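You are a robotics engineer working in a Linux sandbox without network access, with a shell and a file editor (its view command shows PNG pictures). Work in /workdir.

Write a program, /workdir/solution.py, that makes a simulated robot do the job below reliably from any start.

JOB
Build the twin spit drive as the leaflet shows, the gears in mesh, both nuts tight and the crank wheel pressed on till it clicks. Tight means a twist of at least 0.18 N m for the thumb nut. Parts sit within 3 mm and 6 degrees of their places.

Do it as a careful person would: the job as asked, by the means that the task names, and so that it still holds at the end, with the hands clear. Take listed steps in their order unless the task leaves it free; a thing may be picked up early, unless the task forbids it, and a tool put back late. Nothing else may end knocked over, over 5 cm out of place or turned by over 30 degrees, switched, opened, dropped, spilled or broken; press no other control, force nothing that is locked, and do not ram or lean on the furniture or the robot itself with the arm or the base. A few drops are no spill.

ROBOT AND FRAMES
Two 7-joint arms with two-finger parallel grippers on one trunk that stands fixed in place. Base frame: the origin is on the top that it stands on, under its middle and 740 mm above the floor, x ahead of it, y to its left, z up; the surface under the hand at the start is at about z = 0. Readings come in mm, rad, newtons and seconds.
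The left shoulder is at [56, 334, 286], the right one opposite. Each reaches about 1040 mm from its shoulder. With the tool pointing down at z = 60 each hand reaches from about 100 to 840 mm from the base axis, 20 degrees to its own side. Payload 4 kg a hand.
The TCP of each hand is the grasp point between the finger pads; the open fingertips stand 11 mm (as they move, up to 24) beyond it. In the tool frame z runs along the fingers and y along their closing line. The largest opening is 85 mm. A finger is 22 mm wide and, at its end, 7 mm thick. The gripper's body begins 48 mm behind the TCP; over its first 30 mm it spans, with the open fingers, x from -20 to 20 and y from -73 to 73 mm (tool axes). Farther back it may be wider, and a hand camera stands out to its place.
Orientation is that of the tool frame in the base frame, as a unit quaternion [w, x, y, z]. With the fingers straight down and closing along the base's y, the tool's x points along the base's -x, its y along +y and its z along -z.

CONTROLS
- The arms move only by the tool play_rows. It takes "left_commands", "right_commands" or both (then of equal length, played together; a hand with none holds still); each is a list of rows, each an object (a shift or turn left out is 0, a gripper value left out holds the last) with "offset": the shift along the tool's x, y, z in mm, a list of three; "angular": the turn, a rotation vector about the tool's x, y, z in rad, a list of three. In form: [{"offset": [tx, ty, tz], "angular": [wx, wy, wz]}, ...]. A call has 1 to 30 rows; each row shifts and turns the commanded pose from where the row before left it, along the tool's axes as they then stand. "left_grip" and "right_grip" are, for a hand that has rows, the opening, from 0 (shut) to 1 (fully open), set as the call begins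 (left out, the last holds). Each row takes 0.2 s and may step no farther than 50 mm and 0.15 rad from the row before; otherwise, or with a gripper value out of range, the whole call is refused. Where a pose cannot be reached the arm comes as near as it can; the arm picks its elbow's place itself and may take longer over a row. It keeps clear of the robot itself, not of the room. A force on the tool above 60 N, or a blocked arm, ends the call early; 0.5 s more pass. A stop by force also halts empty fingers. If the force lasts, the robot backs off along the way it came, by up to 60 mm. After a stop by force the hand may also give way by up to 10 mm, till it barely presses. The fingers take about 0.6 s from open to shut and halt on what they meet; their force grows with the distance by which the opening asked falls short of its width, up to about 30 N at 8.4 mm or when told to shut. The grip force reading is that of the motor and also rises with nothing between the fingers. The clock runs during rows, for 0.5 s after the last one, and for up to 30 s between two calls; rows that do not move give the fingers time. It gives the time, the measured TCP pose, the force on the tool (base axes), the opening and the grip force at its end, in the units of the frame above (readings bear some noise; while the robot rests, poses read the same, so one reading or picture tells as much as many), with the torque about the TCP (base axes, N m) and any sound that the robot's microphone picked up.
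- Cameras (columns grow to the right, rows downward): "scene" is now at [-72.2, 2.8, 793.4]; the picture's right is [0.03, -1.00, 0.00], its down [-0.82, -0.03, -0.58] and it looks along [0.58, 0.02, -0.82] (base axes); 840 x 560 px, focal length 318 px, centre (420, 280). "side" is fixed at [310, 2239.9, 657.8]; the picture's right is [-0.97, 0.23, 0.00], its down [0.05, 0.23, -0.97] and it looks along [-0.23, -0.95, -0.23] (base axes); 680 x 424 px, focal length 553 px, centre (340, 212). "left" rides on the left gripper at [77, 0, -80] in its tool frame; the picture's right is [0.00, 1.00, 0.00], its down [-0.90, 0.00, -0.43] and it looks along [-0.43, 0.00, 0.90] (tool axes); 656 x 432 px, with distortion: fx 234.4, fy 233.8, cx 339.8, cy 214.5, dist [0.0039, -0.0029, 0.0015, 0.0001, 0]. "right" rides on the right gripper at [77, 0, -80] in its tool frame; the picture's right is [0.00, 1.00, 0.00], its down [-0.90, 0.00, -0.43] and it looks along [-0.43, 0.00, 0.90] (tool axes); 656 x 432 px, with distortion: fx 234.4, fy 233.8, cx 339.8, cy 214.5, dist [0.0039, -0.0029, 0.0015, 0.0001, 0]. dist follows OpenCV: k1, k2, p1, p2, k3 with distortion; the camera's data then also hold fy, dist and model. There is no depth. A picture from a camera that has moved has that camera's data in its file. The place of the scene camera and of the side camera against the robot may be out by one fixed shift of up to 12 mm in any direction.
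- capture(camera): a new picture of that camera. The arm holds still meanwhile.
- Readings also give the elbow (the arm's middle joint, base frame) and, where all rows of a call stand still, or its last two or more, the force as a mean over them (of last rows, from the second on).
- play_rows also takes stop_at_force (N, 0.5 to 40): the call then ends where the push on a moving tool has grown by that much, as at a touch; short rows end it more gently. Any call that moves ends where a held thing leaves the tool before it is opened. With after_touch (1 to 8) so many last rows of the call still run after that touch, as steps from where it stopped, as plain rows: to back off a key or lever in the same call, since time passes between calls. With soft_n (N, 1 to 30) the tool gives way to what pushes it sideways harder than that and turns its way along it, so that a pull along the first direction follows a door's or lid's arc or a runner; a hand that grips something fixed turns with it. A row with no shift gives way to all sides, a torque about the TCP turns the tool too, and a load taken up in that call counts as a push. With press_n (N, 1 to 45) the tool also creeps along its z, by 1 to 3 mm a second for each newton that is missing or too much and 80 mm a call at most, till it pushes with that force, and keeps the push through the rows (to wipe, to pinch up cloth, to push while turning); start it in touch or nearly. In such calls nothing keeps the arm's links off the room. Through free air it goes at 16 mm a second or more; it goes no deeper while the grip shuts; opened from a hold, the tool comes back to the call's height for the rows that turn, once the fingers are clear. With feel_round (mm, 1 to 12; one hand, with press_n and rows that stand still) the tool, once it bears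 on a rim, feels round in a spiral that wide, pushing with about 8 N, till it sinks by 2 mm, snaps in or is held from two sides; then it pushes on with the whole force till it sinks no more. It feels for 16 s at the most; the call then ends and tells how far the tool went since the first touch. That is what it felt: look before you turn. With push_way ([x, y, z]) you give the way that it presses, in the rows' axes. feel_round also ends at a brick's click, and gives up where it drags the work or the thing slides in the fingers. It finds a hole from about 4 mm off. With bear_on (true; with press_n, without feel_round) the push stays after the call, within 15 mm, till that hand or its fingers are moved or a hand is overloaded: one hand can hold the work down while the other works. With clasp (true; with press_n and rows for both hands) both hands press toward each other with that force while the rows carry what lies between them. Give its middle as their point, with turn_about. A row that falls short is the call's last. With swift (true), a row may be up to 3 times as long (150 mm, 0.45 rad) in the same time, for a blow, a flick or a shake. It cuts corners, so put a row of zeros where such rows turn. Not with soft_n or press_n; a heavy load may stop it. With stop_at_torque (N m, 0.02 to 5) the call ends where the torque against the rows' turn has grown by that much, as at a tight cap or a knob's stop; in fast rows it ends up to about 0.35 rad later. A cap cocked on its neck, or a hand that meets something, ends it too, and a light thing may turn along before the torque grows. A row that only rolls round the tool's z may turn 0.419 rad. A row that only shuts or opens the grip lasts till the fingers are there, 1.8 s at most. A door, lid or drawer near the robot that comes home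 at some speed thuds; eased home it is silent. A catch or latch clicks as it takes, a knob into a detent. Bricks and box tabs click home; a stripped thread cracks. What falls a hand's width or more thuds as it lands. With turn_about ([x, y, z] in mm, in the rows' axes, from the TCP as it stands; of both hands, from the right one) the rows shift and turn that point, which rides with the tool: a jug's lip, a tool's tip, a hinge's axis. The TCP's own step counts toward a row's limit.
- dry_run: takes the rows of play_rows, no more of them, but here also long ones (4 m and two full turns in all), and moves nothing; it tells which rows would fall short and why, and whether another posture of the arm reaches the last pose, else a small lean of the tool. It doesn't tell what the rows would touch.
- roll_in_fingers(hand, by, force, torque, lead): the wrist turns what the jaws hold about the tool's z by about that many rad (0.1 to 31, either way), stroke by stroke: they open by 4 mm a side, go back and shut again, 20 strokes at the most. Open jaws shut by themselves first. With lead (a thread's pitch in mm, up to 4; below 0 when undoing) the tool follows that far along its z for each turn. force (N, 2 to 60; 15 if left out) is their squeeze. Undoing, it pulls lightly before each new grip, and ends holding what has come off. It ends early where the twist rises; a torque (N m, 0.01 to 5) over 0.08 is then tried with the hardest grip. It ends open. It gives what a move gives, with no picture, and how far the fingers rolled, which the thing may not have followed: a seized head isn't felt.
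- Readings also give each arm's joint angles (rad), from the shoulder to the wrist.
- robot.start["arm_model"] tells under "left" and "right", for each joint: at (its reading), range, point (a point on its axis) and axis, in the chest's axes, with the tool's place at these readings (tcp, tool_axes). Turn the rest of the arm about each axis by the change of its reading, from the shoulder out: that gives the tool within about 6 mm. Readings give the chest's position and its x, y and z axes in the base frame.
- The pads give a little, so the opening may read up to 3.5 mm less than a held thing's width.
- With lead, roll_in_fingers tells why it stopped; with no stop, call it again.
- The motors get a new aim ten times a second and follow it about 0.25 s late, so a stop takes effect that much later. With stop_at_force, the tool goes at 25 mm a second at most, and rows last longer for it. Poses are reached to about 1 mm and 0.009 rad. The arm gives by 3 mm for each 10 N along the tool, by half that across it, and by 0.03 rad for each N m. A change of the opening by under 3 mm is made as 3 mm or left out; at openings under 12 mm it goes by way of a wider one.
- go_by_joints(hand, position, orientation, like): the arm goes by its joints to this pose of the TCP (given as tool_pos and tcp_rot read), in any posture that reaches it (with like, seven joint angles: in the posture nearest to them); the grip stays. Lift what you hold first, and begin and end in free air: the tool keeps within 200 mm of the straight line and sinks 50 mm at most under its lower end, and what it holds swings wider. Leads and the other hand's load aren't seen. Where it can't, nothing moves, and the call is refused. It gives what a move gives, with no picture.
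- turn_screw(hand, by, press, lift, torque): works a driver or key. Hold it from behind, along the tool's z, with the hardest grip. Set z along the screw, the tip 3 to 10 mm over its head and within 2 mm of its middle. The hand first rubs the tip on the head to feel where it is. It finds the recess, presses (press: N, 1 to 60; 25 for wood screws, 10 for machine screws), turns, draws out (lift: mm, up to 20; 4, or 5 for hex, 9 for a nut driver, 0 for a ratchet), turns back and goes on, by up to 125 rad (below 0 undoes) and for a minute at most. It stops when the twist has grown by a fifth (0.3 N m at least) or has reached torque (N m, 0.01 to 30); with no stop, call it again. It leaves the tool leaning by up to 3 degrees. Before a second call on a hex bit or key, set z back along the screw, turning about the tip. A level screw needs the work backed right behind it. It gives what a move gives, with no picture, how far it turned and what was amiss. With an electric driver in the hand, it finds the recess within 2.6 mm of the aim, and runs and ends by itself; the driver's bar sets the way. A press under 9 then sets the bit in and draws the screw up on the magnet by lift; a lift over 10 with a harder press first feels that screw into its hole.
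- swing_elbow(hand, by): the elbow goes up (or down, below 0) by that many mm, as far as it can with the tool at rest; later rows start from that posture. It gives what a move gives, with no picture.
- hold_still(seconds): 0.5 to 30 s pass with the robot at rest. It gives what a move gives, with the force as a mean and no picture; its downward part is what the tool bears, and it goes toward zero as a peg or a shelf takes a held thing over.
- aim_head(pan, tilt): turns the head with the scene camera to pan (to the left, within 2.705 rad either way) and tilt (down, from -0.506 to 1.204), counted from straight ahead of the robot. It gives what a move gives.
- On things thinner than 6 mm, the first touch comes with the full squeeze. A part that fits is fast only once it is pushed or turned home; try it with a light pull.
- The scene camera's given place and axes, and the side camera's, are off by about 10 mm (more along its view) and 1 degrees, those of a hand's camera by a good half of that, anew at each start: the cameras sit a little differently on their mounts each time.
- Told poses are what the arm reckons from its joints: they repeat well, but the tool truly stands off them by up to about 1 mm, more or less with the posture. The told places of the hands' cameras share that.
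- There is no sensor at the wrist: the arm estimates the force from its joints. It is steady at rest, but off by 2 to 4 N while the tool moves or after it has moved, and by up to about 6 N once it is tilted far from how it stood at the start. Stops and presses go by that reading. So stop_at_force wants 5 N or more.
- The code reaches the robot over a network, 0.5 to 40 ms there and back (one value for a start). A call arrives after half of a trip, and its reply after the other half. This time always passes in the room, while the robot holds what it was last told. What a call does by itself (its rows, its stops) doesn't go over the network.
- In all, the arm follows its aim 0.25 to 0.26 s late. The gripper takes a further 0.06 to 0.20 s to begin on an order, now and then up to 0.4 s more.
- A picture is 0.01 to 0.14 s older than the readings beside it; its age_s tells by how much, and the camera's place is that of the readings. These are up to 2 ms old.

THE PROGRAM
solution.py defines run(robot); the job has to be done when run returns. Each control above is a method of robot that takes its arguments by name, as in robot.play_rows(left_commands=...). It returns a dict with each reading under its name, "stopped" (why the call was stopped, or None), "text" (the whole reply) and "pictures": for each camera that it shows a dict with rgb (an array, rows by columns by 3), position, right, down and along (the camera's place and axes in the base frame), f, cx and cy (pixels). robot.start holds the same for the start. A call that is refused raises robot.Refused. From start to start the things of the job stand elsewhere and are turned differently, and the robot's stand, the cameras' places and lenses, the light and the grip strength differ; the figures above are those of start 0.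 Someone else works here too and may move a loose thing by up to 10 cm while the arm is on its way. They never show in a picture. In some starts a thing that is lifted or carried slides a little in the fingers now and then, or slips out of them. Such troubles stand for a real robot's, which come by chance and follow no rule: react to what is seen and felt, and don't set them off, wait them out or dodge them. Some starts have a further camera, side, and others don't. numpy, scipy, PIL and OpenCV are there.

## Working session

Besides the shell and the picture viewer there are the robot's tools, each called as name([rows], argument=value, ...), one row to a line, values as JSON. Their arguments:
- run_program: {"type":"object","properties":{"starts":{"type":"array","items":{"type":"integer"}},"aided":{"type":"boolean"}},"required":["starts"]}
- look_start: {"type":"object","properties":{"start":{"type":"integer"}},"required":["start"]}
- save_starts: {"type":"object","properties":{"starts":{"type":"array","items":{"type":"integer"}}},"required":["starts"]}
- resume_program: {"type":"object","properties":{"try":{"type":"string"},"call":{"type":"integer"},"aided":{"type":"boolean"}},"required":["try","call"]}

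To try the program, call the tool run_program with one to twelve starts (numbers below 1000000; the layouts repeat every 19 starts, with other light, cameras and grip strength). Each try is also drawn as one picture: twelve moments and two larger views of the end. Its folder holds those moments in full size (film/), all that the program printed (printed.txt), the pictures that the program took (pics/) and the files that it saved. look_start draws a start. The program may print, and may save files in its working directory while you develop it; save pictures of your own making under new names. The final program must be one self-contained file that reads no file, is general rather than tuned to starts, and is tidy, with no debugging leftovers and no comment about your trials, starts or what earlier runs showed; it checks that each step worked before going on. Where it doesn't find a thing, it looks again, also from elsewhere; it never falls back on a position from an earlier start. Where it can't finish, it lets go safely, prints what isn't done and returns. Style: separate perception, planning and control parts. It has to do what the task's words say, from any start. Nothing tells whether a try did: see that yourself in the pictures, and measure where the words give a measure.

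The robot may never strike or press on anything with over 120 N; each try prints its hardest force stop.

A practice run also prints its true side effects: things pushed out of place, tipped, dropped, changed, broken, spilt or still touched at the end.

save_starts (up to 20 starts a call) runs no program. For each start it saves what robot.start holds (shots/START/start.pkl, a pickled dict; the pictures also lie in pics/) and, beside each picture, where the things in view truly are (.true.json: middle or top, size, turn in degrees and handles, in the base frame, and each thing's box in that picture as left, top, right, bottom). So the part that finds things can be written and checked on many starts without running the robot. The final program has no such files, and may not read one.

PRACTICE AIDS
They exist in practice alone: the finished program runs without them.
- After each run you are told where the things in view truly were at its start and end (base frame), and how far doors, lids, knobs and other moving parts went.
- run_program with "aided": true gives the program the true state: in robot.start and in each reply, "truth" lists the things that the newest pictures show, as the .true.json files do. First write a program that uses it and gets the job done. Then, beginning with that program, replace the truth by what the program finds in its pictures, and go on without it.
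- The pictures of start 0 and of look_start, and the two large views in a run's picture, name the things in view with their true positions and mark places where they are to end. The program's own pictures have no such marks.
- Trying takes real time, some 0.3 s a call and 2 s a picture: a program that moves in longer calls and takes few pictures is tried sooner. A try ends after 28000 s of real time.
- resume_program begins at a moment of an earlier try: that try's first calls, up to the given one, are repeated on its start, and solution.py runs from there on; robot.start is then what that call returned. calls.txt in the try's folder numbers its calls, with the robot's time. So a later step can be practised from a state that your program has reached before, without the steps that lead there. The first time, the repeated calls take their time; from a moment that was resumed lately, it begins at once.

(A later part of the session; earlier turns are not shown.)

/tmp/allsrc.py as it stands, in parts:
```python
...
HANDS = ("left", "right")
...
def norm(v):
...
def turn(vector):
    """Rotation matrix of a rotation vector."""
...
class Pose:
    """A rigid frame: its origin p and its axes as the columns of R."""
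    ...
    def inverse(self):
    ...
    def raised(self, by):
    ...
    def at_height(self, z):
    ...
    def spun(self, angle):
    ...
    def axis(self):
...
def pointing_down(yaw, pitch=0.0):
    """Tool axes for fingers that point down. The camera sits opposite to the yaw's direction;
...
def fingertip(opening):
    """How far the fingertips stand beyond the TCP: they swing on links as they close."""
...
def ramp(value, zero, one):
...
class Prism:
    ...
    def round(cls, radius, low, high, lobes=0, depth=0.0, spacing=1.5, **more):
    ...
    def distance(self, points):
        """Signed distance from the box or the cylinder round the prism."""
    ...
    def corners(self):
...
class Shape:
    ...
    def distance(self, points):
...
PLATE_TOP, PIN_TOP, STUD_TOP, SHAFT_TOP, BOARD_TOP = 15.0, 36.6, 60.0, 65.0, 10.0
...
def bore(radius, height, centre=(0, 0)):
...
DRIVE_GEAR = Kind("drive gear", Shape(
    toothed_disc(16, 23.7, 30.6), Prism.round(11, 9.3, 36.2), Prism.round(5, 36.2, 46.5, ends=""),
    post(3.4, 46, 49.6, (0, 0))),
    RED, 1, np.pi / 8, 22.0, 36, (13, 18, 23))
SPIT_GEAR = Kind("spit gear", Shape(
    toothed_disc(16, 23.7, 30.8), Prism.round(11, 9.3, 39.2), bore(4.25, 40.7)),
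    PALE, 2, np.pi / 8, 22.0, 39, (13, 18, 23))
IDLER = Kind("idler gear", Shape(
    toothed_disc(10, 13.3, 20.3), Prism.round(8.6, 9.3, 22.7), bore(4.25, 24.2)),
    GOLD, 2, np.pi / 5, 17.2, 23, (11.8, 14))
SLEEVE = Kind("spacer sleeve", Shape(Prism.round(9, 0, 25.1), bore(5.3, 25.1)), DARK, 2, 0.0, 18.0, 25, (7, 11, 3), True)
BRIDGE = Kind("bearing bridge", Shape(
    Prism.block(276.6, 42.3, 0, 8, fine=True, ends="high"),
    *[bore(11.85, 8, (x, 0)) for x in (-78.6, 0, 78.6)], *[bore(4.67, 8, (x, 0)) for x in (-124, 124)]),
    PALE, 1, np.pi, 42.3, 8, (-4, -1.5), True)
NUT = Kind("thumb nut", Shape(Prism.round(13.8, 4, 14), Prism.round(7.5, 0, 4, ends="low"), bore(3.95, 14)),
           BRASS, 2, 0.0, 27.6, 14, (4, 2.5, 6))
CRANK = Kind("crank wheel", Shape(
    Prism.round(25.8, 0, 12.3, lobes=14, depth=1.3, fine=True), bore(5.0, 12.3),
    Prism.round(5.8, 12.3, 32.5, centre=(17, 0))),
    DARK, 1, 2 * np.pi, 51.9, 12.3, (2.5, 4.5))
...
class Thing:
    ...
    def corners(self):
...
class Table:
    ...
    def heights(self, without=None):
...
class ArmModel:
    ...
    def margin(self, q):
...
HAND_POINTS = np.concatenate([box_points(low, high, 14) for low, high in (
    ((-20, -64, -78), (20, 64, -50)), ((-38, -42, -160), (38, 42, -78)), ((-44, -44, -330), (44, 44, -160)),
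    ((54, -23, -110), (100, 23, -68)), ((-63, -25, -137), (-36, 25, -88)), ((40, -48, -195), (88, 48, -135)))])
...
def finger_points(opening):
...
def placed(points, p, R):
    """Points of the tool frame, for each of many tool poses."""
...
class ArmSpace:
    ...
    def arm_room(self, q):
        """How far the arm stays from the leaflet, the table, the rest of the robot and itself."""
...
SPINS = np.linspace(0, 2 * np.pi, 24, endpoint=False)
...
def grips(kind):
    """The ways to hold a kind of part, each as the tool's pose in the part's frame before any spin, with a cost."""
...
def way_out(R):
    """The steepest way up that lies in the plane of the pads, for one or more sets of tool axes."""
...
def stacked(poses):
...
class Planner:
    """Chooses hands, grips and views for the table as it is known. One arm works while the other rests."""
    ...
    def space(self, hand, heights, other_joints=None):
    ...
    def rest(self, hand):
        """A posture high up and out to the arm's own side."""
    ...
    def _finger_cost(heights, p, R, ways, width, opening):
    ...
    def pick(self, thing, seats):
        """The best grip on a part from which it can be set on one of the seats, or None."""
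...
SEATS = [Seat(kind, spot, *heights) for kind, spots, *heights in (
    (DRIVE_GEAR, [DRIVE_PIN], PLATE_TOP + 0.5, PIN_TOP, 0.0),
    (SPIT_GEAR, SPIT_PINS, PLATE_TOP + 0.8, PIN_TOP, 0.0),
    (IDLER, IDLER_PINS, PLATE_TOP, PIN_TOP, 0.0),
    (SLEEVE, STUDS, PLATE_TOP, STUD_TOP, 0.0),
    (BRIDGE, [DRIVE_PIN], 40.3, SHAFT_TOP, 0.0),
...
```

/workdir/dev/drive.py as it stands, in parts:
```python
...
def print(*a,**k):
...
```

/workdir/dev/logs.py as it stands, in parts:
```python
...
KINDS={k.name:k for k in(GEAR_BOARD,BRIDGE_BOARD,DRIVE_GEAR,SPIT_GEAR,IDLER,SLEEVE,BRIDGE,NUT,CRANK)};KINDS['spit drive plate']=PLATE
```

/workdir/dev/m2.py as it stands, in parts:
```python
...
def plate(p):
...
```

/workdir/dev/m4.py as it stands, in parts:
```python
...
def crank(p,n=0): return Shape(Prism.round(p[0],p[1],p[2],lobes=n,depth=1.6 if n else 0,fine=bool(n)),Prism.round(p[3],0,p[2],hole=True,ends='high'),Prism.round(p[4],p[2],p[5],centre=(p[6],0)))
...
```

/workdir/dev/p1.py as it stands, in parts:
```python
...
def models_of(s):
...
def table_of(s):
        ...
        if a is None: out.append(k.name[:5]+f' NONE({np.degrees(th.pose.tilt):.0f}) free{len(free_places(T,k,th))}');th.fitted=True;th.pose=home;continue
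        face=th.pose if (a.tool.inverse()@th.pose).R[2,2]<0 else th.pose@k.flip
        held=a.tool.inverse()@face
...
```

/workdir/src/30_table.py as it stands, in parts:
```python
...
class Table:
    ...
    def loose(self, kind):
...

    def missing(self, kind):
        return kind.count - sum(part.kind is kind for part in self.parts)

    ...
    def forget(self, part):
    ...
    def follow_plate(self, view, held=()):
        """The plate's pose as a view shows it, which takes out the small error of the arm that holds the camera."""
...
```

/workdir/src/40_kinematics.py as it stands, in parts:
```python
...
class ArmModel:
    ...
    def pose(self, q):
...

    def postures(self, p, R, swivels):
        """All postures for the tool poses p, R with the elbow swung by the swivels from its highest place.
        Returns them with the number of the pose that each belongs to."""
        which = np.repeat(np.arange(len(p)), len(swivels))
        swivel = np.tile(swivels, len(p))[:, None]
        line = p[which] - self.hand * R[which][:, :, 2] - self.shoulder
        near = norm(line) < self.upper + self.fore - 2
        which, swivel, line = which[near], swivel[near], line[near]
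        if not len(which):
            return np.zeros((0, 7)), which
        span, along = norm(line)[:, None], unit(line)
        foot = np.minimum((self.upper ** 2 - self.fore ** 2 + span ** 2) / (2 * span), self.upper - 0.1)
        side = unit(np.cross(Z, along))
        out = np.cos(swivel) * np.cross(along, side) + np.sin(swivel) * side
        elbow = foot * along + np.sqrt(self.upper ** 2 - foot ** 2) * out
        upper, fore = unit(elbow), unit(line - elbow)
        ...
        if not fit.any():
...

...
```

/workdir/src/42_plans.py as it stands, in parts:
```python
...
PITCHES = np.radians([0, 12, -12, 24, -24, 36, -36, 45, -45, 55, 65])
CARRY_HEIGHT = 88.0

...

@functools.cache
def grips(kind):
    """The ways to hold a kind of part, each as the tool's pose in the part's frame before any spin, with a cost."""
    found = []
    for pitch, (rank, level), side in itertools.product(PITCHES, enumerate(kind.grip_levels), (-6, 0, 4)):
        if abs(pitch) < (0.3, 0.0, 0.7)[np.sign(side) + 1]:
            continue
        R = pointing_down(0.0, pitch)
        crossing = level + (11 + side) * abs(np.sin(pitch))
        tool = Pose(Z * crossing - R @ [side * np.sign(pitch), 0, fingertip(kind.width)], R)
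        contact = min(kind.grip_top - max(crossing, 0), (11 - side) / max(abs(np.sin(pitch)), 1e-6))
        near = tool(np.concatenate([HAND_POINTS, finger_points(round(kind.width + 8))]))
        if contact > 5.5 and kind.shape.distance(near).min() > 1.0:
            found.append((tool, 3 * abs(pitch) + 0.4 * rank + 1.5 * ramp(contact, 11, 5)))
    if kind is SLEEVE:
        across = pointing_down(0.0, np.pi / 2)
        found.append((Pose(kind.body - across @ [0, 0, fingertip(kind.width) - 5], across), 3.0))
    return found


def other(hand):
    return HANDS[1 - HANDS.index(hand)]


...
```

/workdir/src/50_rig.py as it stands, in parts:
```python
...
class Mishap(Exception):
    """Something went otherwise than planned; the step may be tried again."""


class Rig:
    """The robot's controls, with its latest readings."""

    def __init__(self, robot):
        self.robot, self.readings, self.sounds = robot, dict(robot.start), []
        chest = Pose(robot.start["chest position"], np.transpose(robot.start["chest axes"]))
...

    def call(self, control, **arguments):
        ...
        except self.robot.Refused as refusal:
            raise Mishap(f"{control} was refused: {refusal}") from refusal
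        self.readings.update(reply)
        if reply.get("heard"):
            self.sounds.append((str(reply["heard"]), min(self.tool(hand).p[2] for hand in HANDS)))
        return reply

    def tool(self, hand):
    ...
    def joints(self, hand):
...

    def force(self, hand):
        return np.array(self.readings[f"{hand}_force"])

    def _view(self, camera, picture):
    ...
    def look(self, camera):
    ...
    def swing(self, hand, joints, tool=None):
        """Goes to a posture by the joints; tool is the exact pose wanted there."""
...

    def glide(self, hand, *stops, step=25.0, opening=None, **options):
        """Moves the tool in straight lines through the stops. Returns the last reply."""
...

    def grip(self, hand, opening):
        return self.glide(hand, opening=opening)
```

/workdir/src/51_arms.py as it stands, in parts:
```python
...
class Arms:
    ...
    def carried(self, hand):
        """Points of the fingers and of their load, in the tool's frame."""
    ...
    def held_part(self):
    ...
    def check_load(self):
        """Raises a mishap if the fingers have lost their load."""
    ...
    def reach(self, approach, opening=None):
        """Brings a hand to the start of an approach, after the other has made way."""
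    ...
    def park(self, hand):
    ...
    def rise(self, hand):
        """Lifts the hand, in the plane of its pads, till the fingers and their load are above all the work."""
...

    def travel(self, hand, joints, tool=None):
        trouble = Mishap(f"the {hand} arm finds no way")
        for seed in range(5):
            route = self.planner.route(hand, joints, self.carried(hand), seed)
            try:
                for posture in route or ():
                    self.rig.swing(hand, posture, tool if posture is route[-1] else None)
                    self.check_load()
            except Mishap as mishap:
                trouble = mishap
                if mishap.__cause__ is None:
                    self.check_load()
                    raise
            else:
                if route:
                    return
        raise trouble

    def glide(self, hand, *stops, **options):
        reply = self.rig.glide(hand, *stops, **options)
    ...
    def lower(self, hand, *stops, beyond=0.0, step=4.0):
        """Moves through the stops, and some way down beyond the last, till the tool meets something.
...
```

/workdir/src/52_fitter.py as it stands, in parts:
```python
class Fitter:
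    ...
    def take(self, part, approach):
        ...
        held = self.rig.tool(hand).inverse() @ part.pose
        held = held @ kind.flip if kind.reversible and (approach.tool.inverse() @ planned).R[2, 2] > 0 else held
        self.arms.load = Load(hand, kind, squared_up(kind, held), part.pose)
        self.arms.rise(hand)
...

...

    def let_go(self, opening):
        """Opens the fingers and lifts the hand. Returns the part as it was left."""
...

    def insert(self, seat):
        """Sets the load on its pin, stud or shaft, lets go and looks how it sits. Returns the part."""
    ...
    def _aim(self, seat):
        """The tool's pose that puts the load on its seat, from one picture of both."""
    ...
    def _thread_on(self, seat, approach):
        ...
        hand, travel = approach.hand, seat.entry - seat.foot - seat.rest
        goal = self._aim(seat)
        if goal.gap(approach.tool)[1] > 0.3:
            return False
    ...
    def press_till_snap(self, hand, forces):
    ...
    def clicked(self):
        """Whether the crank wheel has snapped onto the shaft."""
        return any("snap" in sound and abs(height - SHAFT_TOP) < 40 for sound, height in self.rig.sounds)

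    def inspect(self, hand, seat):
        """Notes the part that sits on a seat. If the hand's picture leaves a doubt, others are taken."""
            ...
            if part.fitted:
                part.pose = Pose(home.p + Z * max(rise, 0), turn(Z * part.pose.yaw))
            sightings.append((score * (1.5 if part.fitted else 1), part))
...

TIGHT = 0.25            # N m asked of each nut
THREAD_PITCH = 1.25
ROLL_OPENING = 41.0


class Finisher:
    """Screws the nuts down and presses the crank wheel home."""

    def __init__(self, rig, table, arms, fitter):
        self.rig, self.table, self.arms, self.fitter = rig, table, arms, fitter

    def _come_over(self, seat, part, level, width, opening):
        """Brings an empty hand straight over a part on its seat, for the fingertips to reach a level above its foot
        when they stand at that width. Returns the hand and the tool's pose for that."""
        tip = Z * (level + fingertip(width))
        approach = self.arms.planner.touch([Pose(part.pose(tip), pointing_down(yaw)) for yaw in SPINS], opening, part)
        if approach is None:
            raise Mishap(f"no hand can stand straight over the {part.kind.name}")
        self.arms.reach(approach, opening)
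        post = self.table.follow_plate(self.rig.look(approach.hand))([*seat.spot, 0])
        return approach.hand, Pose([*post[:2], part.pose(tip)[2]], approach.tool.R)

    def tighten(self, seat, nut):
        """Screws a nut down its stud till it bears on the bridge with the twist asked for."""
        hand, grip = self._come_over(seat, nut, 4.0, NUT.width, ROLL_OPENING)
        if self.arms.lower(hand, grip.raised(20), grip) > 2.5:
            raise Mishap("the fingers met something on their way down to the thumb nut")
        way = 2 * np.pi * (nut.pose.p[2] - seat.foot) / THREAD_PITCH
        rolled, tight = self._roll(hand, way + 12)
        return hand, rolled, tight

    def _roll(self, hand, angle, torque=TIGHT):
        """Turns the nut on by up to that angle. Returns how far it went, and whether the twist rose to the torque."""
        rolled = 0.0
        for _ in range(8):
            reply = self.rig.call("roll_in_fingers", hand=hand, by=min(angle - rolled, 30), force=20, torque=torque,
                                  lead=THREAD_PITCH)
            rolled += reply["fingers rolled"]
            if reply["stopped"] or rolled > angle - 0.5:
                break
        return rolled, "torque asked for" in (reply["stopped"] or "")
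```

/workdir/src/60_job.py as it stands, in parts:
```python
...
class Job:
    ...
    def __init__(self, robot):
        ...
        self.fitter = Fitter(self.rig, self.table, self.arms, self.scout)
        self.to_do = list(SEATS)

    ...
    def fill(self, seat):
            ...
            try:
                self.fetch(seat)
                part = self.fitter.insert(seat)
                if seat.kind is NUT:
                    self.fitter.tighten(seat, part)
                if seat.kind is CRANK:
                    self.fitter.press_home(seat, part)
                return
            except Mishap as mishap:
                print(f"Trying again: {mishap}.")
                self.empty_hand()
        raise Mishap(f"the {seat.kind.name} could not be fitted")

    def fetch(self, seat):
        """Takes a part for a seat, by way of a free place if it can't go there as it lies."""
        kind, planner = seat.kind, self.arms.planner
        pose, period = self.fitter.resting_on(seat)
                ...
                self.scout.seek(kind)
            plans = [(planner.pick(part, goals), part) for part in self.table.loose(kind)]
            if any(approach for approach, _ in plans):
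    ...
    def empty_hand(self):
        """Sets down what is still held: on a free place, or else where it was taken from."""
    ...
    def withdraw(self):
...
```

```bash
cd /workdir && python - <<'E'
import re
def sub(path,old,new):
    s=open(path).read();assert s.count(old)==1,(path,old[:50],s.count(old));open(path,'w').write(s.replace(old,new))
# rig
sub('src/50_rig.py','''    """Something went otherwise than planned; the step may be tried again."""

''','''    """Something went otherwise than planned; the step may be tried again."""


class Refusal(Mishap):
    """The robot refused a call, and nothing has moved."""

''')
sub('src/50_rig.py','raise Mishap(f"{control} was refused','raise Refusal(f"{control} was refused')
sub('src/50_rig.py','''        if reply.get("heard"):
            self.sounds.append((str(reply["heard"]), min(self.tool(hand).p[2] for hand in HANDS)))
''','''        self.sounds += str(reply.get("heard") or "")
''')
sub('src/50_rig.py','dict(robot.start), []','dict(robot.start), ""')
sub('src/50_rig.py','''    def force(self, hand):
        return np.array(self.readings[f"{hand}_force"])
''','''    def twist(self, hand):
        """The torque against a turn of the tool about its z."""
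        return -float(self.tool(hand).axis @ self.readings[f"{hand}_moment"])
''')
sub('src/50_rig.py','''    def grip(self, hand, opening):
        return self.glide(hand, opening=opening)
''','''    def grip(self, hand, opening):
        self.glide(hand, opening=opening)

    def spin(self, hand, angle):
        """Turns the tool about its z, and lets it come to rest."""
        count = int(abs(angle) / 0.2) + 1
        self.call("play_rows", **{f"{hand}_commands": [{"angular": [0, 0, float(angle) / count]}] * count + [{}]})
''')
# arms
s=open('src/51_arms.py').read()
a=s.index('    def travel(self, hand, joints');b=s.index('    def glide(self, hand, *stops')
s=s[:a]+'''    def travel(self, hand, joints, tool=None):
        for seed in range(5):
            route = self.planner.route(hand, joints, self.carried(hand), seed)
            if route and self._follow(hand, route, tool):
                return
        raise Mishap(f"the {hand} arm finds no way")

    def _follow(self, hand, route, tool):
        """Goes along a route. Returns whether the robot took every leg of it."""
        for posture in route:
            try:
                self.rig.swing(hand, posture, tool if posture is route[-1] else None)
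            except Refusal:
                return False
            finally:
                self.check_load()
        return True

'''+s[b:]
open('src/51_arms.py','w').write(s)
# fitter
s=open('src/52_fitter.py').read()
s=s[:s.index('TIGHT = 0.25')].rstrip()+'\n\n\n'
open('src/52_fitter.py','w').write(s)
sub('src/52_fitter.py','''        return any("snap" in sound and abs(height - SHAFT_TOP) < 40 for sound, height in self.rig.sounds)''',
'''        return "snap" in self.rig.sounds or "click" in self.rig.sounds''')
sub('src/52_fitter.py','''        goal = self._aim(seat)
        gap = self.arms''','''        goal, self.rig.sounds = self._aim(seat), ""
        gap = self.arms''')
sub('src/52_fitter.py','''                part.pose = Pose(home.p + Z * max(rise, 0), turn(Z * part.pose.yaw))''',
'''                part.pose = Pose(home.p + Z * (seat.rest if rise > seat.rest - 3.5 else max(rise, 0)), turn(Z * part.pose.yaw))''')
open('src/53_finisher.py','w').write('''THREAD_PITCH = 1.25
NUT_OPENING = 41.0
WRIST_STROKE = 1.3      # long enough for the pads to bear on the nut's knurls from every side
TIGHT, AMPLE = 0.22, 0.36       # N m: the least reading of a nut's twist that will do, and that at which to stop


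class Finisher:
    """Screws the nuts down and presses the crank wheel home."""

    def __init__(self, rig, table, arms, fitter):
        self.rig, self.table, self.arms, self.fitter = rig, table, arms, fitter

    def finish(self, seat, part):
        if seat.kind is NUT:
            self.tighten(seat, part)
        if seat.kind is CRANK and not self.fitter.clicked:
            self.press_home(seat, part)

    def _come_over(self, seat, part, level, width, opening, yaws):
        """Brings an empty hand straight over a part on its seat, for the fingertips to reach a level above its foot
        when they stand at that width. Returns the hand and the tool's pose for that."""
        tip = part.pose(Z * (level + fingertip(width)))
        approach = self.arms.planner.touch([Pose(tip, pointing_down(yaw)) for yaw in yaws], opening, part)
        if approach is None:
            raise Mishap(f"no hand can stand straight over the {part.kind.name}")
        self.arms.reach(approach, opening)
        post = self.table.follow_plate(self.rig.look(approach.hand))([*seat.spot, 0])
        return approach.hand, Pose([*post[:2], tip[2]], approach.tool.R)

    def tighten(self, seat, nut):
        """Screws a nut down its stud and twists it tight. A nut that jams on its way is screwed off again."""
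        hand, grip = self._come_over(seat, nut, 4.0, NUT.width, NUT_OPENING, SPINS)
        if self.arms.lower(hand, grip.raised(20), grip) < 2.5:
            way = nut.pose.p[2] - seat.foot
            gone = self._screw(hand, way + 1.5)
            if way - gone < 2.5 and any(self._twist_up(hand) >= TIGHT for _ in range(3)):
                nut.pose = nut.pose.at_height(seat.foot)
                return self.arms.rise(hand)
            if way - gone >= 2.5 and gone < 0.1:
                self._screw(hand, way - seat.rest - 1)
                self.rig.grip(hand, NUT_OPENING)
        self.arms.rise(hand)
        self.table.forget(nut)
        self.fitter.inspect(hand, seat)
        raise Mishap("the thumb nut is not tight yet")

    def _screw(self, hand, depth):
        """Rolls a nut down its thread by up to that depth, or up if it is negative. Returns how far it went."""
        whole, rolled, way = 2 * np.pi * abs(depth) / THREAD_PITCH, 0.0, float(np.sign(depth))
        while whole - rolled > 0.5:
            reply = self.rig.call("roll_in_fingers", hand=hand, by=way * float(min(whole - rolled, 30)), force=20,
                                  torque=0.18 if way > 0 else 0.5, lead=way * THREAD_PITCH)
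            rolled += abs(reply["fingers rolled"])
            if reply["stopped"] or abs(reply["fingers rolled"]) < 0.3:
                break
        return rolled * THREAD_PITCH / (2 * np.pi)

    def _twist_up(self, hand):
        """Turns a nut on with the hardest grip, in small steps. Returns the greatest twist that it bore."""
        self.rig.grip(hand, NUT_OPENING)
        self.rig.spin(hand, -max(WRIST_STROKE + 0.4 - self.rig.models[hand].room_to_spin(self.rig.joints(hand)), 0.2))
        idle = []
        for _ in range(3):
            self.rig.spin(hand, 0.07)
            idle.append(self.rig.twist(hand))
        self.rig.grip(hand, 0)
        greatest = 0.0
        for _ in np.arange(0, WRIST_STROKE, 0.05):
            if greatest < AMPLE:
                self.rig.spin(hand, 0.05)
                greatest = max(greatest, self.rig.twist(hand) - np.mean(idle))
        self.rig.grip(hand, NUT_OPENING)
        return greatest

    def press_home(self, seat, crank):
        """Presses the crank wheel down with a fingertip to either side of the shaft, till it clicks."""
        yaws = crank.pose.yaw + np.add.outer((0, np.pi), (0, -0.25, 0.25)).ravel()
        hand, touch = self._come_over(seat, crank, CRANK.grip_top, 28, 28, yaws)
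        if self.arms.lower(hand, touch.raised(25), touch, beyond=3) < 4:
            self.fitter.press_till_snap(hand, (25, 35, 45))
        self.arms.rise(hand)
        if not self.fitter.clicked:
            self.table.forget(crank)
            self.fitter.inspect(hand, seat)
            raise Mishap("the crank wheel has not clicked")


''')
sub('src/40_kinematics.py','''    def postures(self''','''    def room_to_spin(self, q):
        """How far the last joint can turn the tool forward about its z."""
        return self.high[6] - q[6] if self.axes[6] @ self.tool[:, 2] > 0 else q[6] - self.low[6]

    def postures(self''')
sub('src/30_table.py','''    def missing(self, kind):''','''    def on_spot(self, kind, place):
        """The parts of a kind that stand at a place, or over it."""
        return [part for part in self.parts if part.kind is kind and norm((part.pose.p - place)[:2]) < 12]

    def missing(self, kind):''')
# job
sub('src/60_job.py','''        self.to_do = list(SEATS)''','''        self.finisher = Finisher(self.rig, self.table, self.arms, self.fitter)
        self.to_do = list(SEATS)''')
sub('src/60_job.py','''                self.fetch(seat)
                part = self.fitter.insert(seat)
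                if seat.kind is NUT:
                    self.fitter.tighten(seat, part)
                if seat.kind is CRANK:
                    self.fitter.press_home(seat, part)
                return
''','''                return self.finisher.finish(seat, self.occupy(seat))
''')
sub('src/60_job.py','''    def fetch(self, seat):''','''    def occupy(self, seat):
        """The part that sits on a seat, after one has been set there if need be."""
        for part in self.table.on_spot(seat.kind, self.table.plate.pose([*seat.spot, 0])):
            if part.fitted:
                return part
        if self.arms.load is None:
            self.fetch(seat)
        return self.fitter.insert(seat)

    def fetch(self, seat):''')
sub('src/60_job.py','''        """Takes a part for a seat, by way of a free place if it can't go there as it lies."""''','''        """Takes a part for a seat, by way of a free place if it can't go there as it lies.
        One that is stuck on the seat comes first."""''')
sub('src/60_job.py','''            plans = [(planner.pick(part, goals), part) for part in self.table.loose(kind)]''','''            parts = self.table.on_spot(kind, pose.p) or self.table.loose(kind)
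            plans = [(planner.pick(part, goals), part) for part in parts]''')
sub('src/60_job.py','''        self.empty_hand()
        for hand in HANDS:
            try:
                self.arms.park(hand)''','''        """Lets go of everything and takes both hands away from the work."""
        self.empty_hand()
        for hand in HANDS:
            try:
                if self.arms.load and self.arms.load.hand == hand:
                    self.fitter.leave_below()
                self.arms.park(hand)''')
sub('src/60_job.py','''    except Mishap as mishap:
        print(f"Giving up: {mishap}.")
    job.withdraw()
    print("Not done: " + ", ".join(seat.kind.name for seat in job.to_do) + "." if job.to_do else "The spit drive is built.")''','''    except Mishap as mishap:
        print(f"Giving up: {mishap}.")
    finally:
        job.withdraw()
        left = ", ".join(seat.kind.name for seat in job.to_do)
        print(f"Not done: {left}." if left else "The spit drive is built.")''')
sub('src/52_fitter.py','''    def let_go(self, opening):''','''    def leave_below(self):
        """Lowers the load onto whatever is under it, and lets go."""
        load = self.arms.load
        self.arms.lower(load.hand, self.rig.tool(load.hand).raised(-self.arms.held_part.corners[:, 2].min()), step=10)
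        self.let_go(load.kind.width + 10)

    def let_go(self, opening):''')
E
grep -n "_moment\|force(" src/*.py | head; grep -c . src/53_finisher.py; sed -n 1,40p dev/common.py
```

```text
src/50_rig.py:44:        return -float(self.tool(hand).axis @ self.readings[f"{hand}_moment"])
76
import glob,pickle,sys,os,json,time
_src=''.join(open(f).read() for f in sorted(glob.glob('/workdir/src/*.py')))
_d=f'/tmp/src{os.getpid()}';os.makedirs(_d,exist_ok=True);open(_d+'/allsrc.py','w').write(_src);open('/tmp/allsrc.py','w').write(_src)
sys.path.insert(0,_d);sys.path.insert(0,'/workdir')
from allsrc import *
np.set_printoptions(precision=3,suppress=True,linewidth=170)
def draw(view,items,centre=None,size=45,out=300,gamma=.7):
    """items: (shape,pose,colour); crop round a 3D centre, size in mm"""
    im=(255*(view.rgb[...,::-1]/255.)**gamma).astype('u1')
    if centre is None: k=out;o=np.zeros(2);W,H=int(im.shape[1]*k),int(im.shape[0]*k)
    else:
        c=view.project(np.array(centre,float));h=size*view.scale(np.array(centre,float));k=out/(2*h);o=c-h;W=H=out
    im=cv2.warpAffine(im,np.array([[k,0,-o[0]*k],[0,k,-o[1]*k]]),(W,H),flags=cv2.INTER_CUBIC)
    for sh,po,col in items:
        pts=sh.edges(po.local(view.pose.p))[0] if hasattr(sh,'edges') else np.array(sh,float)
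        pts=po(pts);pts=pts[view.shows(pts)]
        for u in (view.project(pts)-o)*k: cv2.circle(im,(int(u[0]*16),int(u[1]*16)),12,col,-1,cv2.LINE_AA,4)
    return im
def sheet(ims,cols,name='v/a.png'):
    H=max(i.shape[0] for i in ims);W=max(i.shape[1] for i in ims)
    ims=[cv2.copyMakeBorder(i,0,H-i.shape[0],0,W-i.shape[1],0) for i in ims]
    ims=list(ims)+[np.zeros_like(ims[0])]*(-len(ims)%cols)
    cv2.imwrite('/workdir/'+name,np.vstack([np.hstack(ims[i:i+cols]) for i in range(0,len(ims),cols)]))
def label(im,t):
    cv2.putText(im,str(t),(3,14),0,.45,(0,0,0),3);cv2.putText(im,str(t),(3,14),0,.45,(0,255,255),1);return im
def joint_fit(views,items,lens=None,reaches=(4,3,2,2)):
    """items: list of [make(params)->Shape, params, pose, give]; fits shape parameters too"""
    for reach in reaches:
        sizes=[len(i[1])+6 for i in items];off=np.r_[0,np.cumsum(sizes)]
        M=[]
        for k,(mk,par,pose,give) in enumerate(items):
            sh=mk(par)
            for v in views:
                m=match_edges(v,sh,pose,reach)
                if len(m.points)<10: continue
                # derivative of the points by the shape parameters, through the nearest outline point
                def cloud(s): 
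                    return np.concatenate([np.c_[p.outline+p.centre,np.full(len(p.outline),z)] for p in s.prisms for z in (p.low,p.high)])
                base=cloud(sh);idx=norm(m.points[:,None]-base[None]).argmin(1)
                D=np.stack([(cloud(mk(np.array(par)+1e-3*e))-base)[idx]/1e-3 for e in np.eye(len(par))],-1) if len(par) else np.zeros((len(idx),3,0))
```

```bash
cd /workdir/dev && export OMP_NUM_THREADS=1 OPENBLAS_NUM_THREADS=1 && cat > p4.py <<'E'
from p1 import *
s=int(sys.argv[1]);k=KINDS[sys.argv[2]];st,M=models_of(s);T=table_of(s);J={h:np.array(st[h+'_joint angles']) for h in HANDS};P=Planner(M,T,J.get)
th=max(T.loose(k),key=lambda t:t.pose.tilt);H=T.heights(th)
print('part',th.pose.p,th.pose.axis,'plate',T.plate.pose.p,'leaflet',T.leaflet.p,[(b.kind.name,b.pose.p,np.degrees(b.pose.yaw)) for b in T.boards])
G=[(np.degrees(np.arccos(-t.R[2,2])),th.pose.spun(sp)@t) for t,c in grips(k) for sp in SPINS];G=[(a,t) for a,t in G if t.R[2,2]<-.2]
tools=[t for a,t in G]
p,R=stacked(tools);w=way_out(R);lev=w[:,2]>.88
fc=np.isfinite(P._finger_cost(H,p,R,w,k.width,k.width+10))
hd=fc&(H.room(placed(HAND_POINTS,p,R),10)>4)
print(len(tools),'fingers',fc.sum(),'hand',hd.sum(),'level',(hd&lev).sum())
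for h in HANDS:
    sp=P.space(h,H);idx=np.flatnonzero(hd)
    q,which=M[h].postures(p[idx],R[idx],np.linspace(-2,2,21))
    if not len(q): print(h,'no postures');continue
    room,mar=sp.arm_room(q),M[h].margin(q)
    print(h,'postures',len(q),'for',len(set(which)),'tools')
    for i in np.argsort(-np.minimum(room/8,mar/.06))[:6]:
        j=idx[which[i]];print('  room %.0f margin %.2f way %.2f pitch %.0f'%(room[i],mar[i],w[j,2],G[j][0]),'axis',R[j][:,2],q[i])
E
python p4.py 31 "thumb nut"; python p4.py 36 "thumb nut"
```

```text
part [ 15.17  253.484   7.376] [-0.082  0.727  0.682] plate [397.967 195.595   0.   ] leaflet [430.062 -97.347   0.   ] [('bridge board', array([ 75.323, 157.843,   0.   ]), np.float64(-177.82496726785507)), ('gear board', array([695.386, 200.529,   0.   ]), np.float64(-171.34177917126357))]
637 fingers 109 hand 61 level 61
left no postures
right postures 4217 for 60 tools
  room -16 margin 0.56 way 0.91 pitch 45 axis [ 0.413 -0.074 -0.908] [-1.576 -1.183  2.492  1.025  0.975  1.443  2.134]
  room -16 margin 0.56 way 0.91 pitch 45 axis [ 0.413 -0.074 -0.908] [-1.576 -1.183  2.492  1.027 -2.166 -1.442 -1.009]
  room -16 margin 0.20 way 0.91 pitch 45 axis [ 0.413 -0.074 -0.908] [-1.005 -1.228 -2.277  0.988 -0.406  1.274  2.856]
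  room -16 margin 0.32 way 0.91 pitch 45 axis [ 0.413 -0.074 -0.908] [-1.004 -1.229 -2.278  0.987  2.735 -1.274 -0.287]
  room -16 margin 0.50 way 0.91 pitch 45 axis [ 0.413 -0.074 -0.908] [-1.64  -1.242  2.287  1.029  1.146  1.538  2.073]
  room -16 margin 0.50 way 0.91 pitch 45 axis [ 0.413 -0.074 -0.908] [-1.64  -1.242  2.287  1.031 -1.995 -1.538 -1.07 ]
part [895.823 455.629   7.655] [0.485 0.577 0.657] plate [509.342 200.916   0.   ] leaflet [379.342 446.083   0.   ] [('gear board', array([281.488, -58.661,   0.   ]), np.float64(33.65403397491239)), ('bridge board', array([762.309, 392.626,   0.   ]), np.float64(44.79287331552756))]
633 fingers 99 hand 54 level 54
left postures 78 for 1 tools
  room -3 margin 0.27 way 0.96 pitch 65 axis [ 0.396 -0.021 -0.918] [-0.223  1.399 -0.203  0.307  0.104  1.045 -0.48 ]
  room -3 margin 0.02 way 0.96 pitch 65 axis [ 0.396 -0.021 -0.918] [-0.222  1.399 -0.203  0.307 -3.037 -1.044  2.661]
  room -3 margin 0.28 way 0.96 pitch 65 axis [ 0.396 -0.021 -0.918] [-0.197  1.39  -0.     0.312 -0.113  1.045 -0.439]
  room -3 margin 0.03 way 0.96 pitch 65 axis [ 0.396 -0.021 -0.918] [-0.196  1.39  -0.     0.312  3.028 -1.045  2.701]
  room -4 margin 0.28 way 0.96 pitch 65 axis [ 0.396 -0.021 -0.918] [-0.169  1.387  0.203  0.318 -0.33   1.053 -0.399]
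  room -4 margin 0.24 way 0.96 pitch 65 axis [ 0.396 -0.021 -0.918] [-0.168  1.387  0.203  0.318  2.812 -1.053  2.741]
right no postures
```

View /workdir/v/layouts.png

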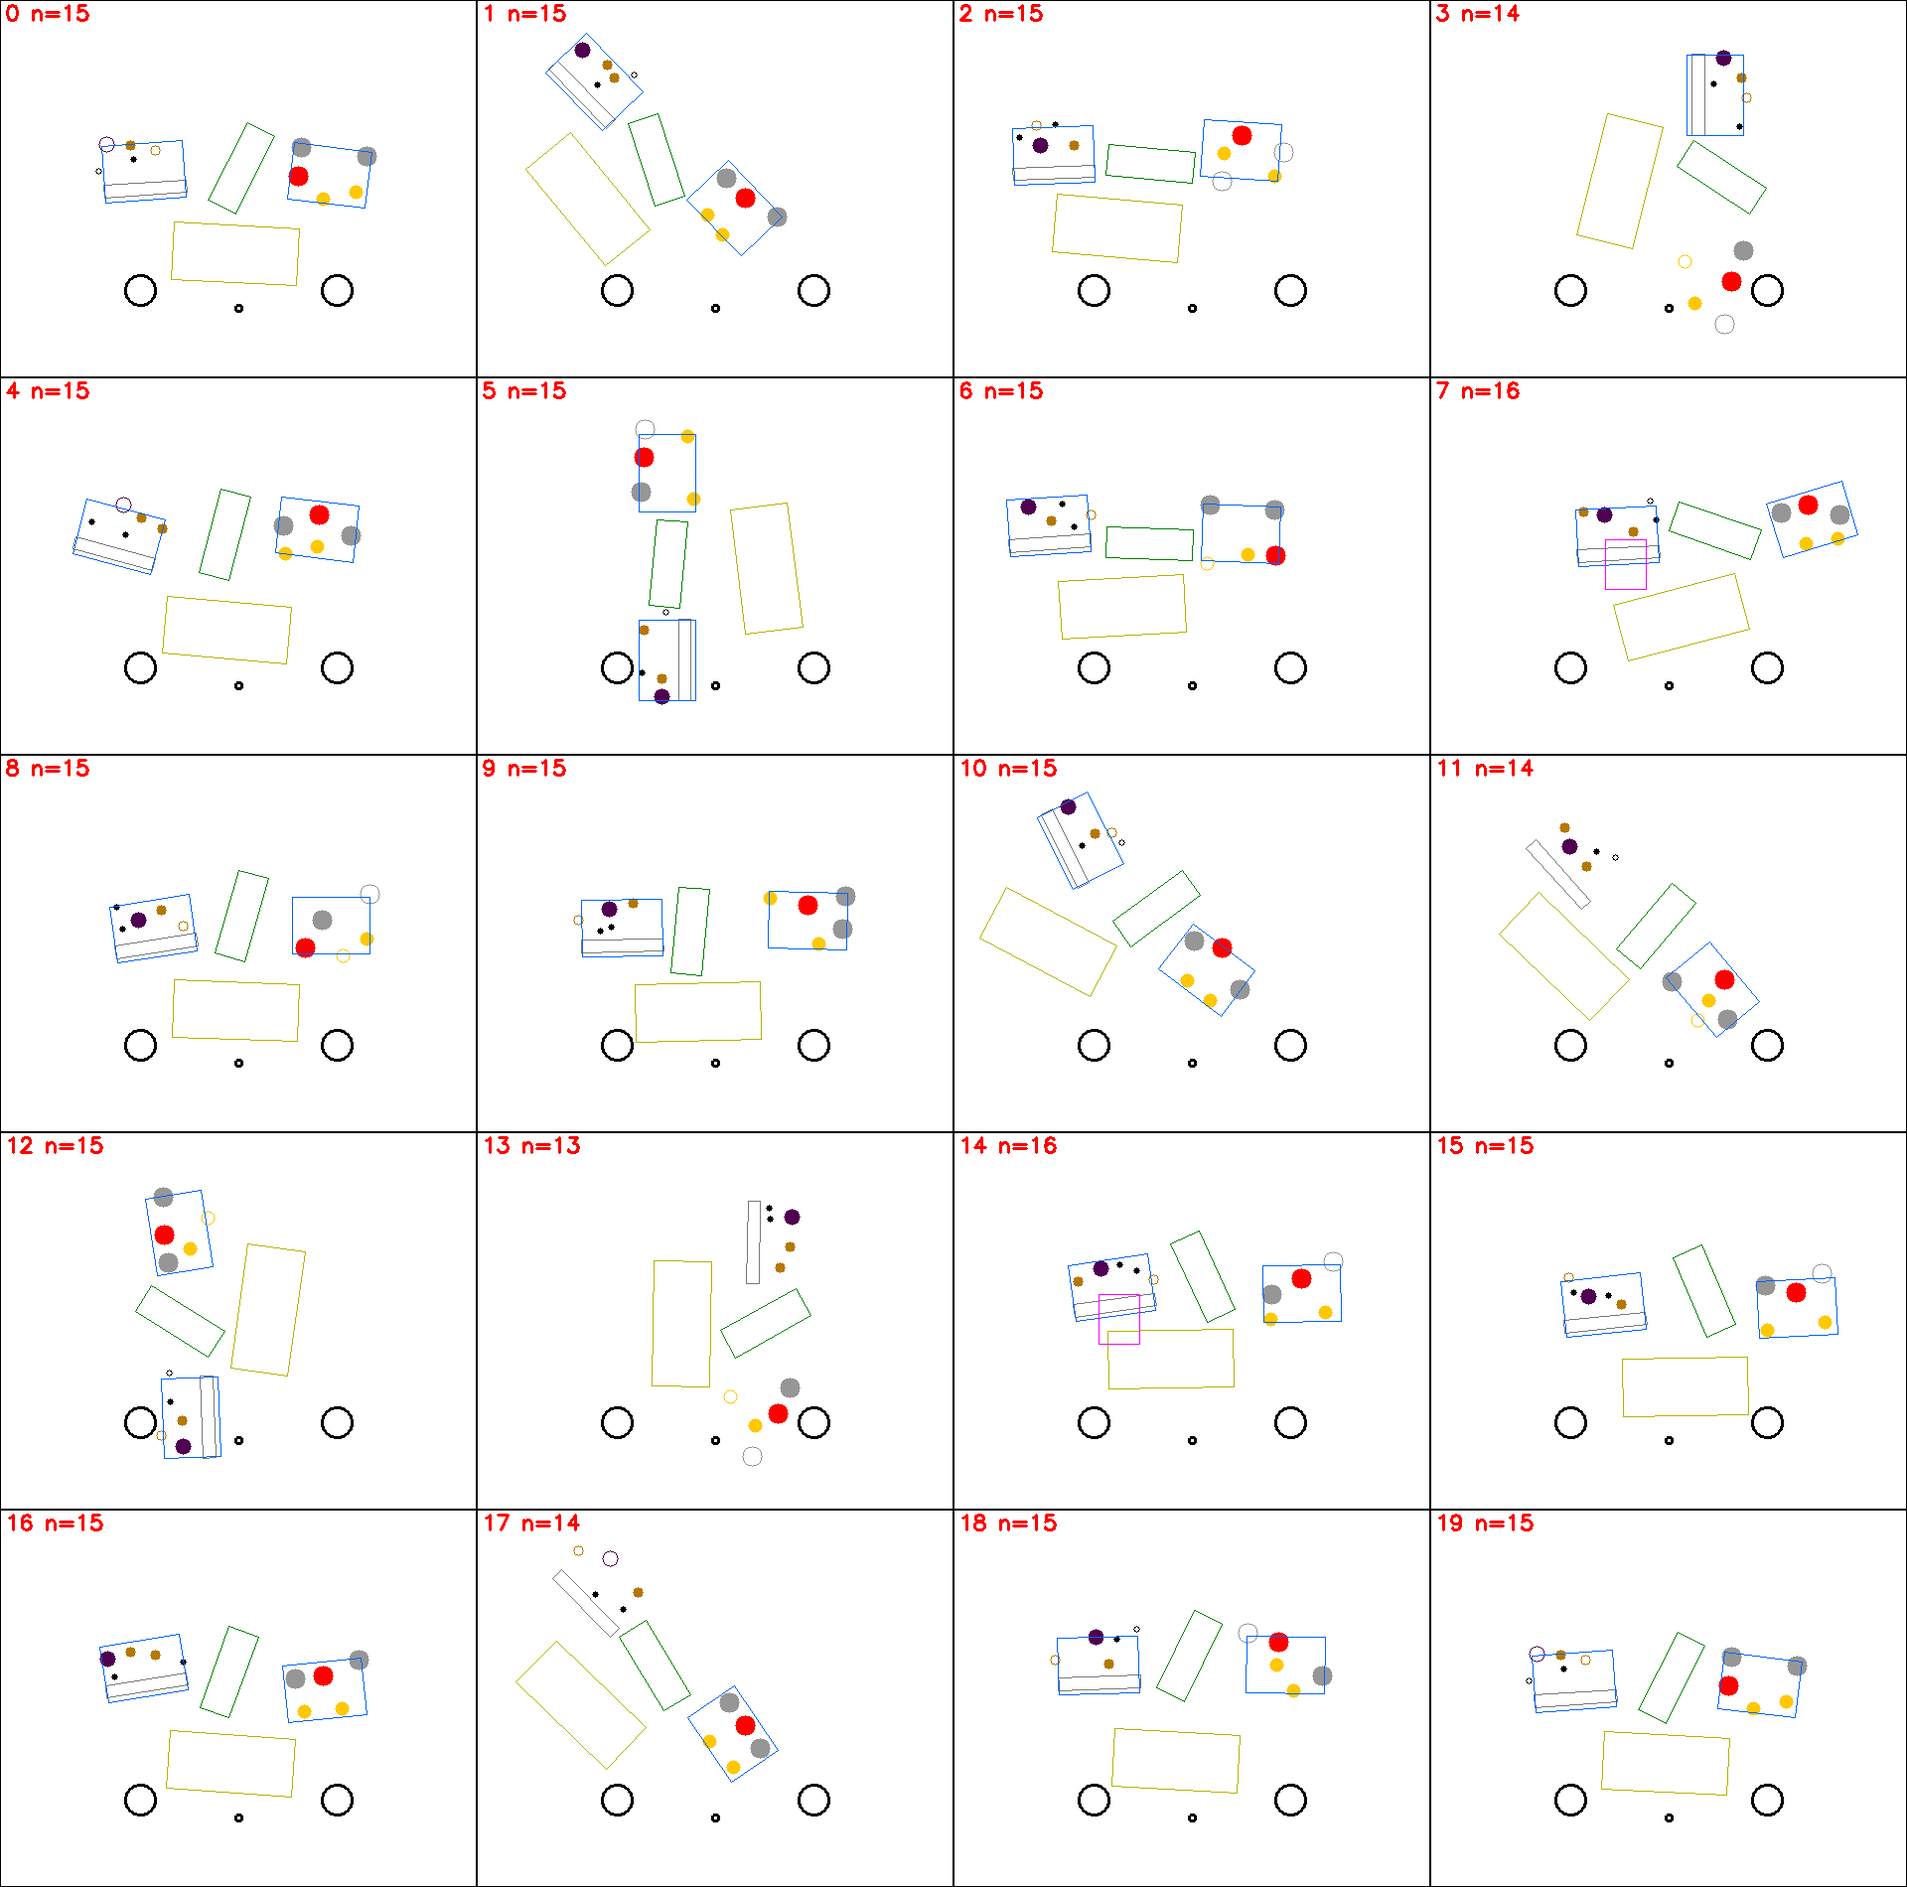

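```bash
cd /workdir && cat > dev/sub.py <<'E'
def sub(path,old,new):
    path='/workdir/src/'+path if not path.startswith(('/','src','dev')) else path
    s=open(path).read();assert s.count(old)==1,(path,old[:60],s.count(old));open(path,'w').write(s.replace(old,new))
def between(path,a,b,new):
    path='/workdir/src/'+path if not path.startswith(('/','src','dev')) else path
    s=open(path).read();i=s.index(a);j=s.index(b,i) if b else len(s);open(path,'w').write(s[:i]+new+s[j:])
E
PYTHONPATH=dev python - <<'E'
from sub import *
between('42_plans.py','@functools.cache\ndef grips','def other(hand)','''@functools.cache
def grips(kind):
    """The ways to hold a kind of part, each as the tool's pose in the part's frame before any spin, with a cost.
    The part's axis crosses the pads' ends, or with a steep pitch their sides."""
    found, tip = [], fingertip(kind.width)
    for pitch, (rank, level), side in itertools.product(PITCHES, enumerate(kind.grip_levels), (-6, 0, 4)):
        crossing = level + (11 + side) * abs(np.sin(pitch))
        contact = min(kind.grip_top - max(crossing, 0), (11 - side) / max(abs(np.sin(pitch)), 1e-6))
        if contact > 5.5 and abs(pitch) >= (0.3, 0.0, 0.7)[np.sign(side) + 1]:
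            R = pointing_down(0.0, pitch)
            found.append((Pose(Z * crossing - R @ [side * np.sign(pitch), 0, tip], R),
                          3 * abs(pitch) + 0.4 * rank + 1.5 * ramp(contact, 11, 5)))
    for pitch, (rank, level) in itertools.product(STEEP_PITCHES * (kind is not BRIDGE), enumerate(kind.grip_levels[:2])):
        R = pointing_down(0.0, pitch)
        found.append((Pose(Z * level - R @ [-11, 0, tip - 4], R), 3 * pitch + 0.4 * rank + 1))
    near = np.concatenate([HAND_POINTS, finger_points(round(kind.width + 8))])
    return [(tool, cost) for tool, cost in found if kind.shape.distance(tool(near)).min() > 1.0]


''')
sub('42_plans.py','CARRY_HEIGHT = 88.0','STEEP_PITCHES = tuple(np.radians([70, 80, 90]))\nCARRY_HEIGHT = 88.0')
sub('52_fitter.py','''        held = held @ kind.flip if kind.reversible and (approach.tool.inverse() @ planned).R[2, 2] > 0 else held
''','''        if kind.reversible and held.axis @ [0.5, 0, -1] < 0:
            held = held @ kind.flip
''')
sub('dev/p1.py',"(a.tool.inverse()@th.pose).R[2,2]<0","(a.tool.inverse()@th.pose).axis@[.5,0,-1]>0")
E
cd dev; export OMP_NUM_THREADS=1 OPENBLAS_NUM_THREADS=1
python -c "
from common import *
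for k in (DRIVE_GEAR,SPIT_GEAR,IDLER,SLEEVE,NUT,CRANK,BRIDGE):
    print(k.name,len(grips(k)),[(round(np.degrees(np.arccos(-t.R[2,2]))),t.p.round(0)[[0,2]].tolist()) for t,c in grips(k) if t.R[2,2]>-.36])
"
(python p1.py 31 1 3 30 32 > /tmp/o1 &  python p1.py 36 5 29 34 > /tmp/o2; wait); cat /tmp/o1 /tmp/o2
```

```text
drive gear 66 [(70, [15.0, 30.0]), (70, [15.0, 35.0]), (80, [18.0, 27.0]), (80, [18.0, 32.0]), (90, [20.0, 24.0]), (90, [20.0, 29.0])]
spit gear 71 [(70, [15.0, 30.0]), (70, [15.0, 35.0]), (80, [18.0, 27.0]), (80, [18.0, 32.0]), (90, [20.0, 24.0]), (90, [20.0, 29.0])]
idler gear 26 [(70, [15.0, 29.0]), (70, [15.0, 31.0]), (80, [18.0, 26.0]), (80, [18.0, 28.0]), (90, [20.0, 23.0]), (90, [20.0, 25.0])]
spacer sleeve 68 [(70, [15.0, 24.0]), (70, [15.0, 28.0]), (80, [18.0, 21.0]), (80, [18.0, 25.0]), (90, [20.0, 18.0]), (90, [20.0, 22.0])]
thumb nut 36 [(70, [15.0, 21.0]), (70, [15.0, 20.0]), (80, [18.0, 18.0]), (80, [18.0, 17.0]), (90, [20.0, 15.0]), (90, [20.0, 14.0])]
crank wheel 21 [(70, [12.0, 19.0]), (70, [12.0, 21.0]), (80, [14.0, 16.0]), (80, [14.0, 18.0]), (90, [17.0, 14.0]), (90, [17.0, 16.0])]
bearing bridge 21 []Traceback (most recent call last):
  File "/workdir/dev/p1.py", line 37, in <module>
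    c=P.touch(tools,41);p,R=stacked(tools);H=T.heights()
TypeError: Planner.touch() missing 1 required positional argument: 'part'
Traceback (most recent call last):
  File "/workdir/dev/p1.py", line 37, in <module>
    c=P.touch(tools,41);p,R=stacked(tools);H=T.heights()
TypeError: Planner.touch() missing 1 required positional argument: 'part'
```

```bash
cd /workdir/dev; export OMP_NUM_THREADS=1 OPENBLAS_NUM_THREADS=1; sed -i 's/P.touch(tools,41)/P.touch(tools,41,th)/' p1.py
(python p1.py 31 1 3 30 32 > /tmp/o1 &  python p1.py 36 5 29 34 > /tmp/o2; wait); cat /tmp/o1 /tmp/o2
```

```text
31 51 s tr 80 dri l2|spi l1|spi l4 p24t24|idl l3|idl l6 p24t9|spa r16 p55t36|spa r6 p24t24|bea r4|thumb NONE(47) free24|thu r4 p12t12 Tl0.8 room64|cra r3
1 45 s tr 54 dri l2|spi l1|spi l3|idl l2|idl l2|spa l5 p12t12|space NONE(90) free28|bea l4 p12t12|thu l5 p12t12 Tl0.3 room64|thu l6 p24t24 Tl1.2 room64|cra l8 p36t36
3 60 s tr 84 dri l4 p12t12|spi l4 p12t12|spi l4 p12t4|idler NONE(0) free20|idl r5 p0t24|spa r5 p12t12|spa r3|bea r4|thu r4 p12t12 Tr1.6 room64|thu r5 p12t15 Tr0.6 room64|cra r5 p24t24
30 37 s tr 48 dri l2|spi l2|spi l1|idl l2|idl l5 p24t1|spa l4|space NONE(90) free32|bea l3|thu l2 Tl0.2 room44|thu l4 p12t12 Tl0.9 room64|cra l2
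32 45 s tr 82 dri l4 p12t12|spi l4 p12t12|spi l6 p12t9|idl l3|idl l5 p24t3|spa r5 p12t12|spa r5 p12t12|bea r3|thu r2 Tr0.2 room63|thu r2 Tr0.2 room64|cra r3
36 47 s tr 55 dri l2|spi l2|spi l1|idl l2|idl l2|spa l6 p12t12|spa l4|bea l4 p12t12|thu l5 p24t24 Tl1.0 room64|thumb NONE(49) free20|cra l9 p36t24
5 53 s tr 96 dri l3 p12t12|spi l3 p12t12|spi l6 p36t22|idl l3|idl l6 p24t24|spa l14 p55t55|space NONE(90) free24|bea r5 p0t2|thu r3 Tr0.6 room64|thu r4 Tl1.0 room64|cra r3
29 49 s tr 72 dri r2|spi l4|spi l1|idl l3|idl l2|spa l4|spa l11 p45t45|bea l3|thu l4 p12t12 Tl0.9 room64|thu l6 p24t13 Tl0.6 room34|cra l5 p24t24
34 51 s tr 64 dri r3|spi r3|spi r3 p0t15|idl r3|idl r4 p12t12|spa l4|spa l3|beari NONE(0) free3|thu l3 Tl1.7 room64|thu l6 p36t5 Tr0.9 room64|cra l2
```

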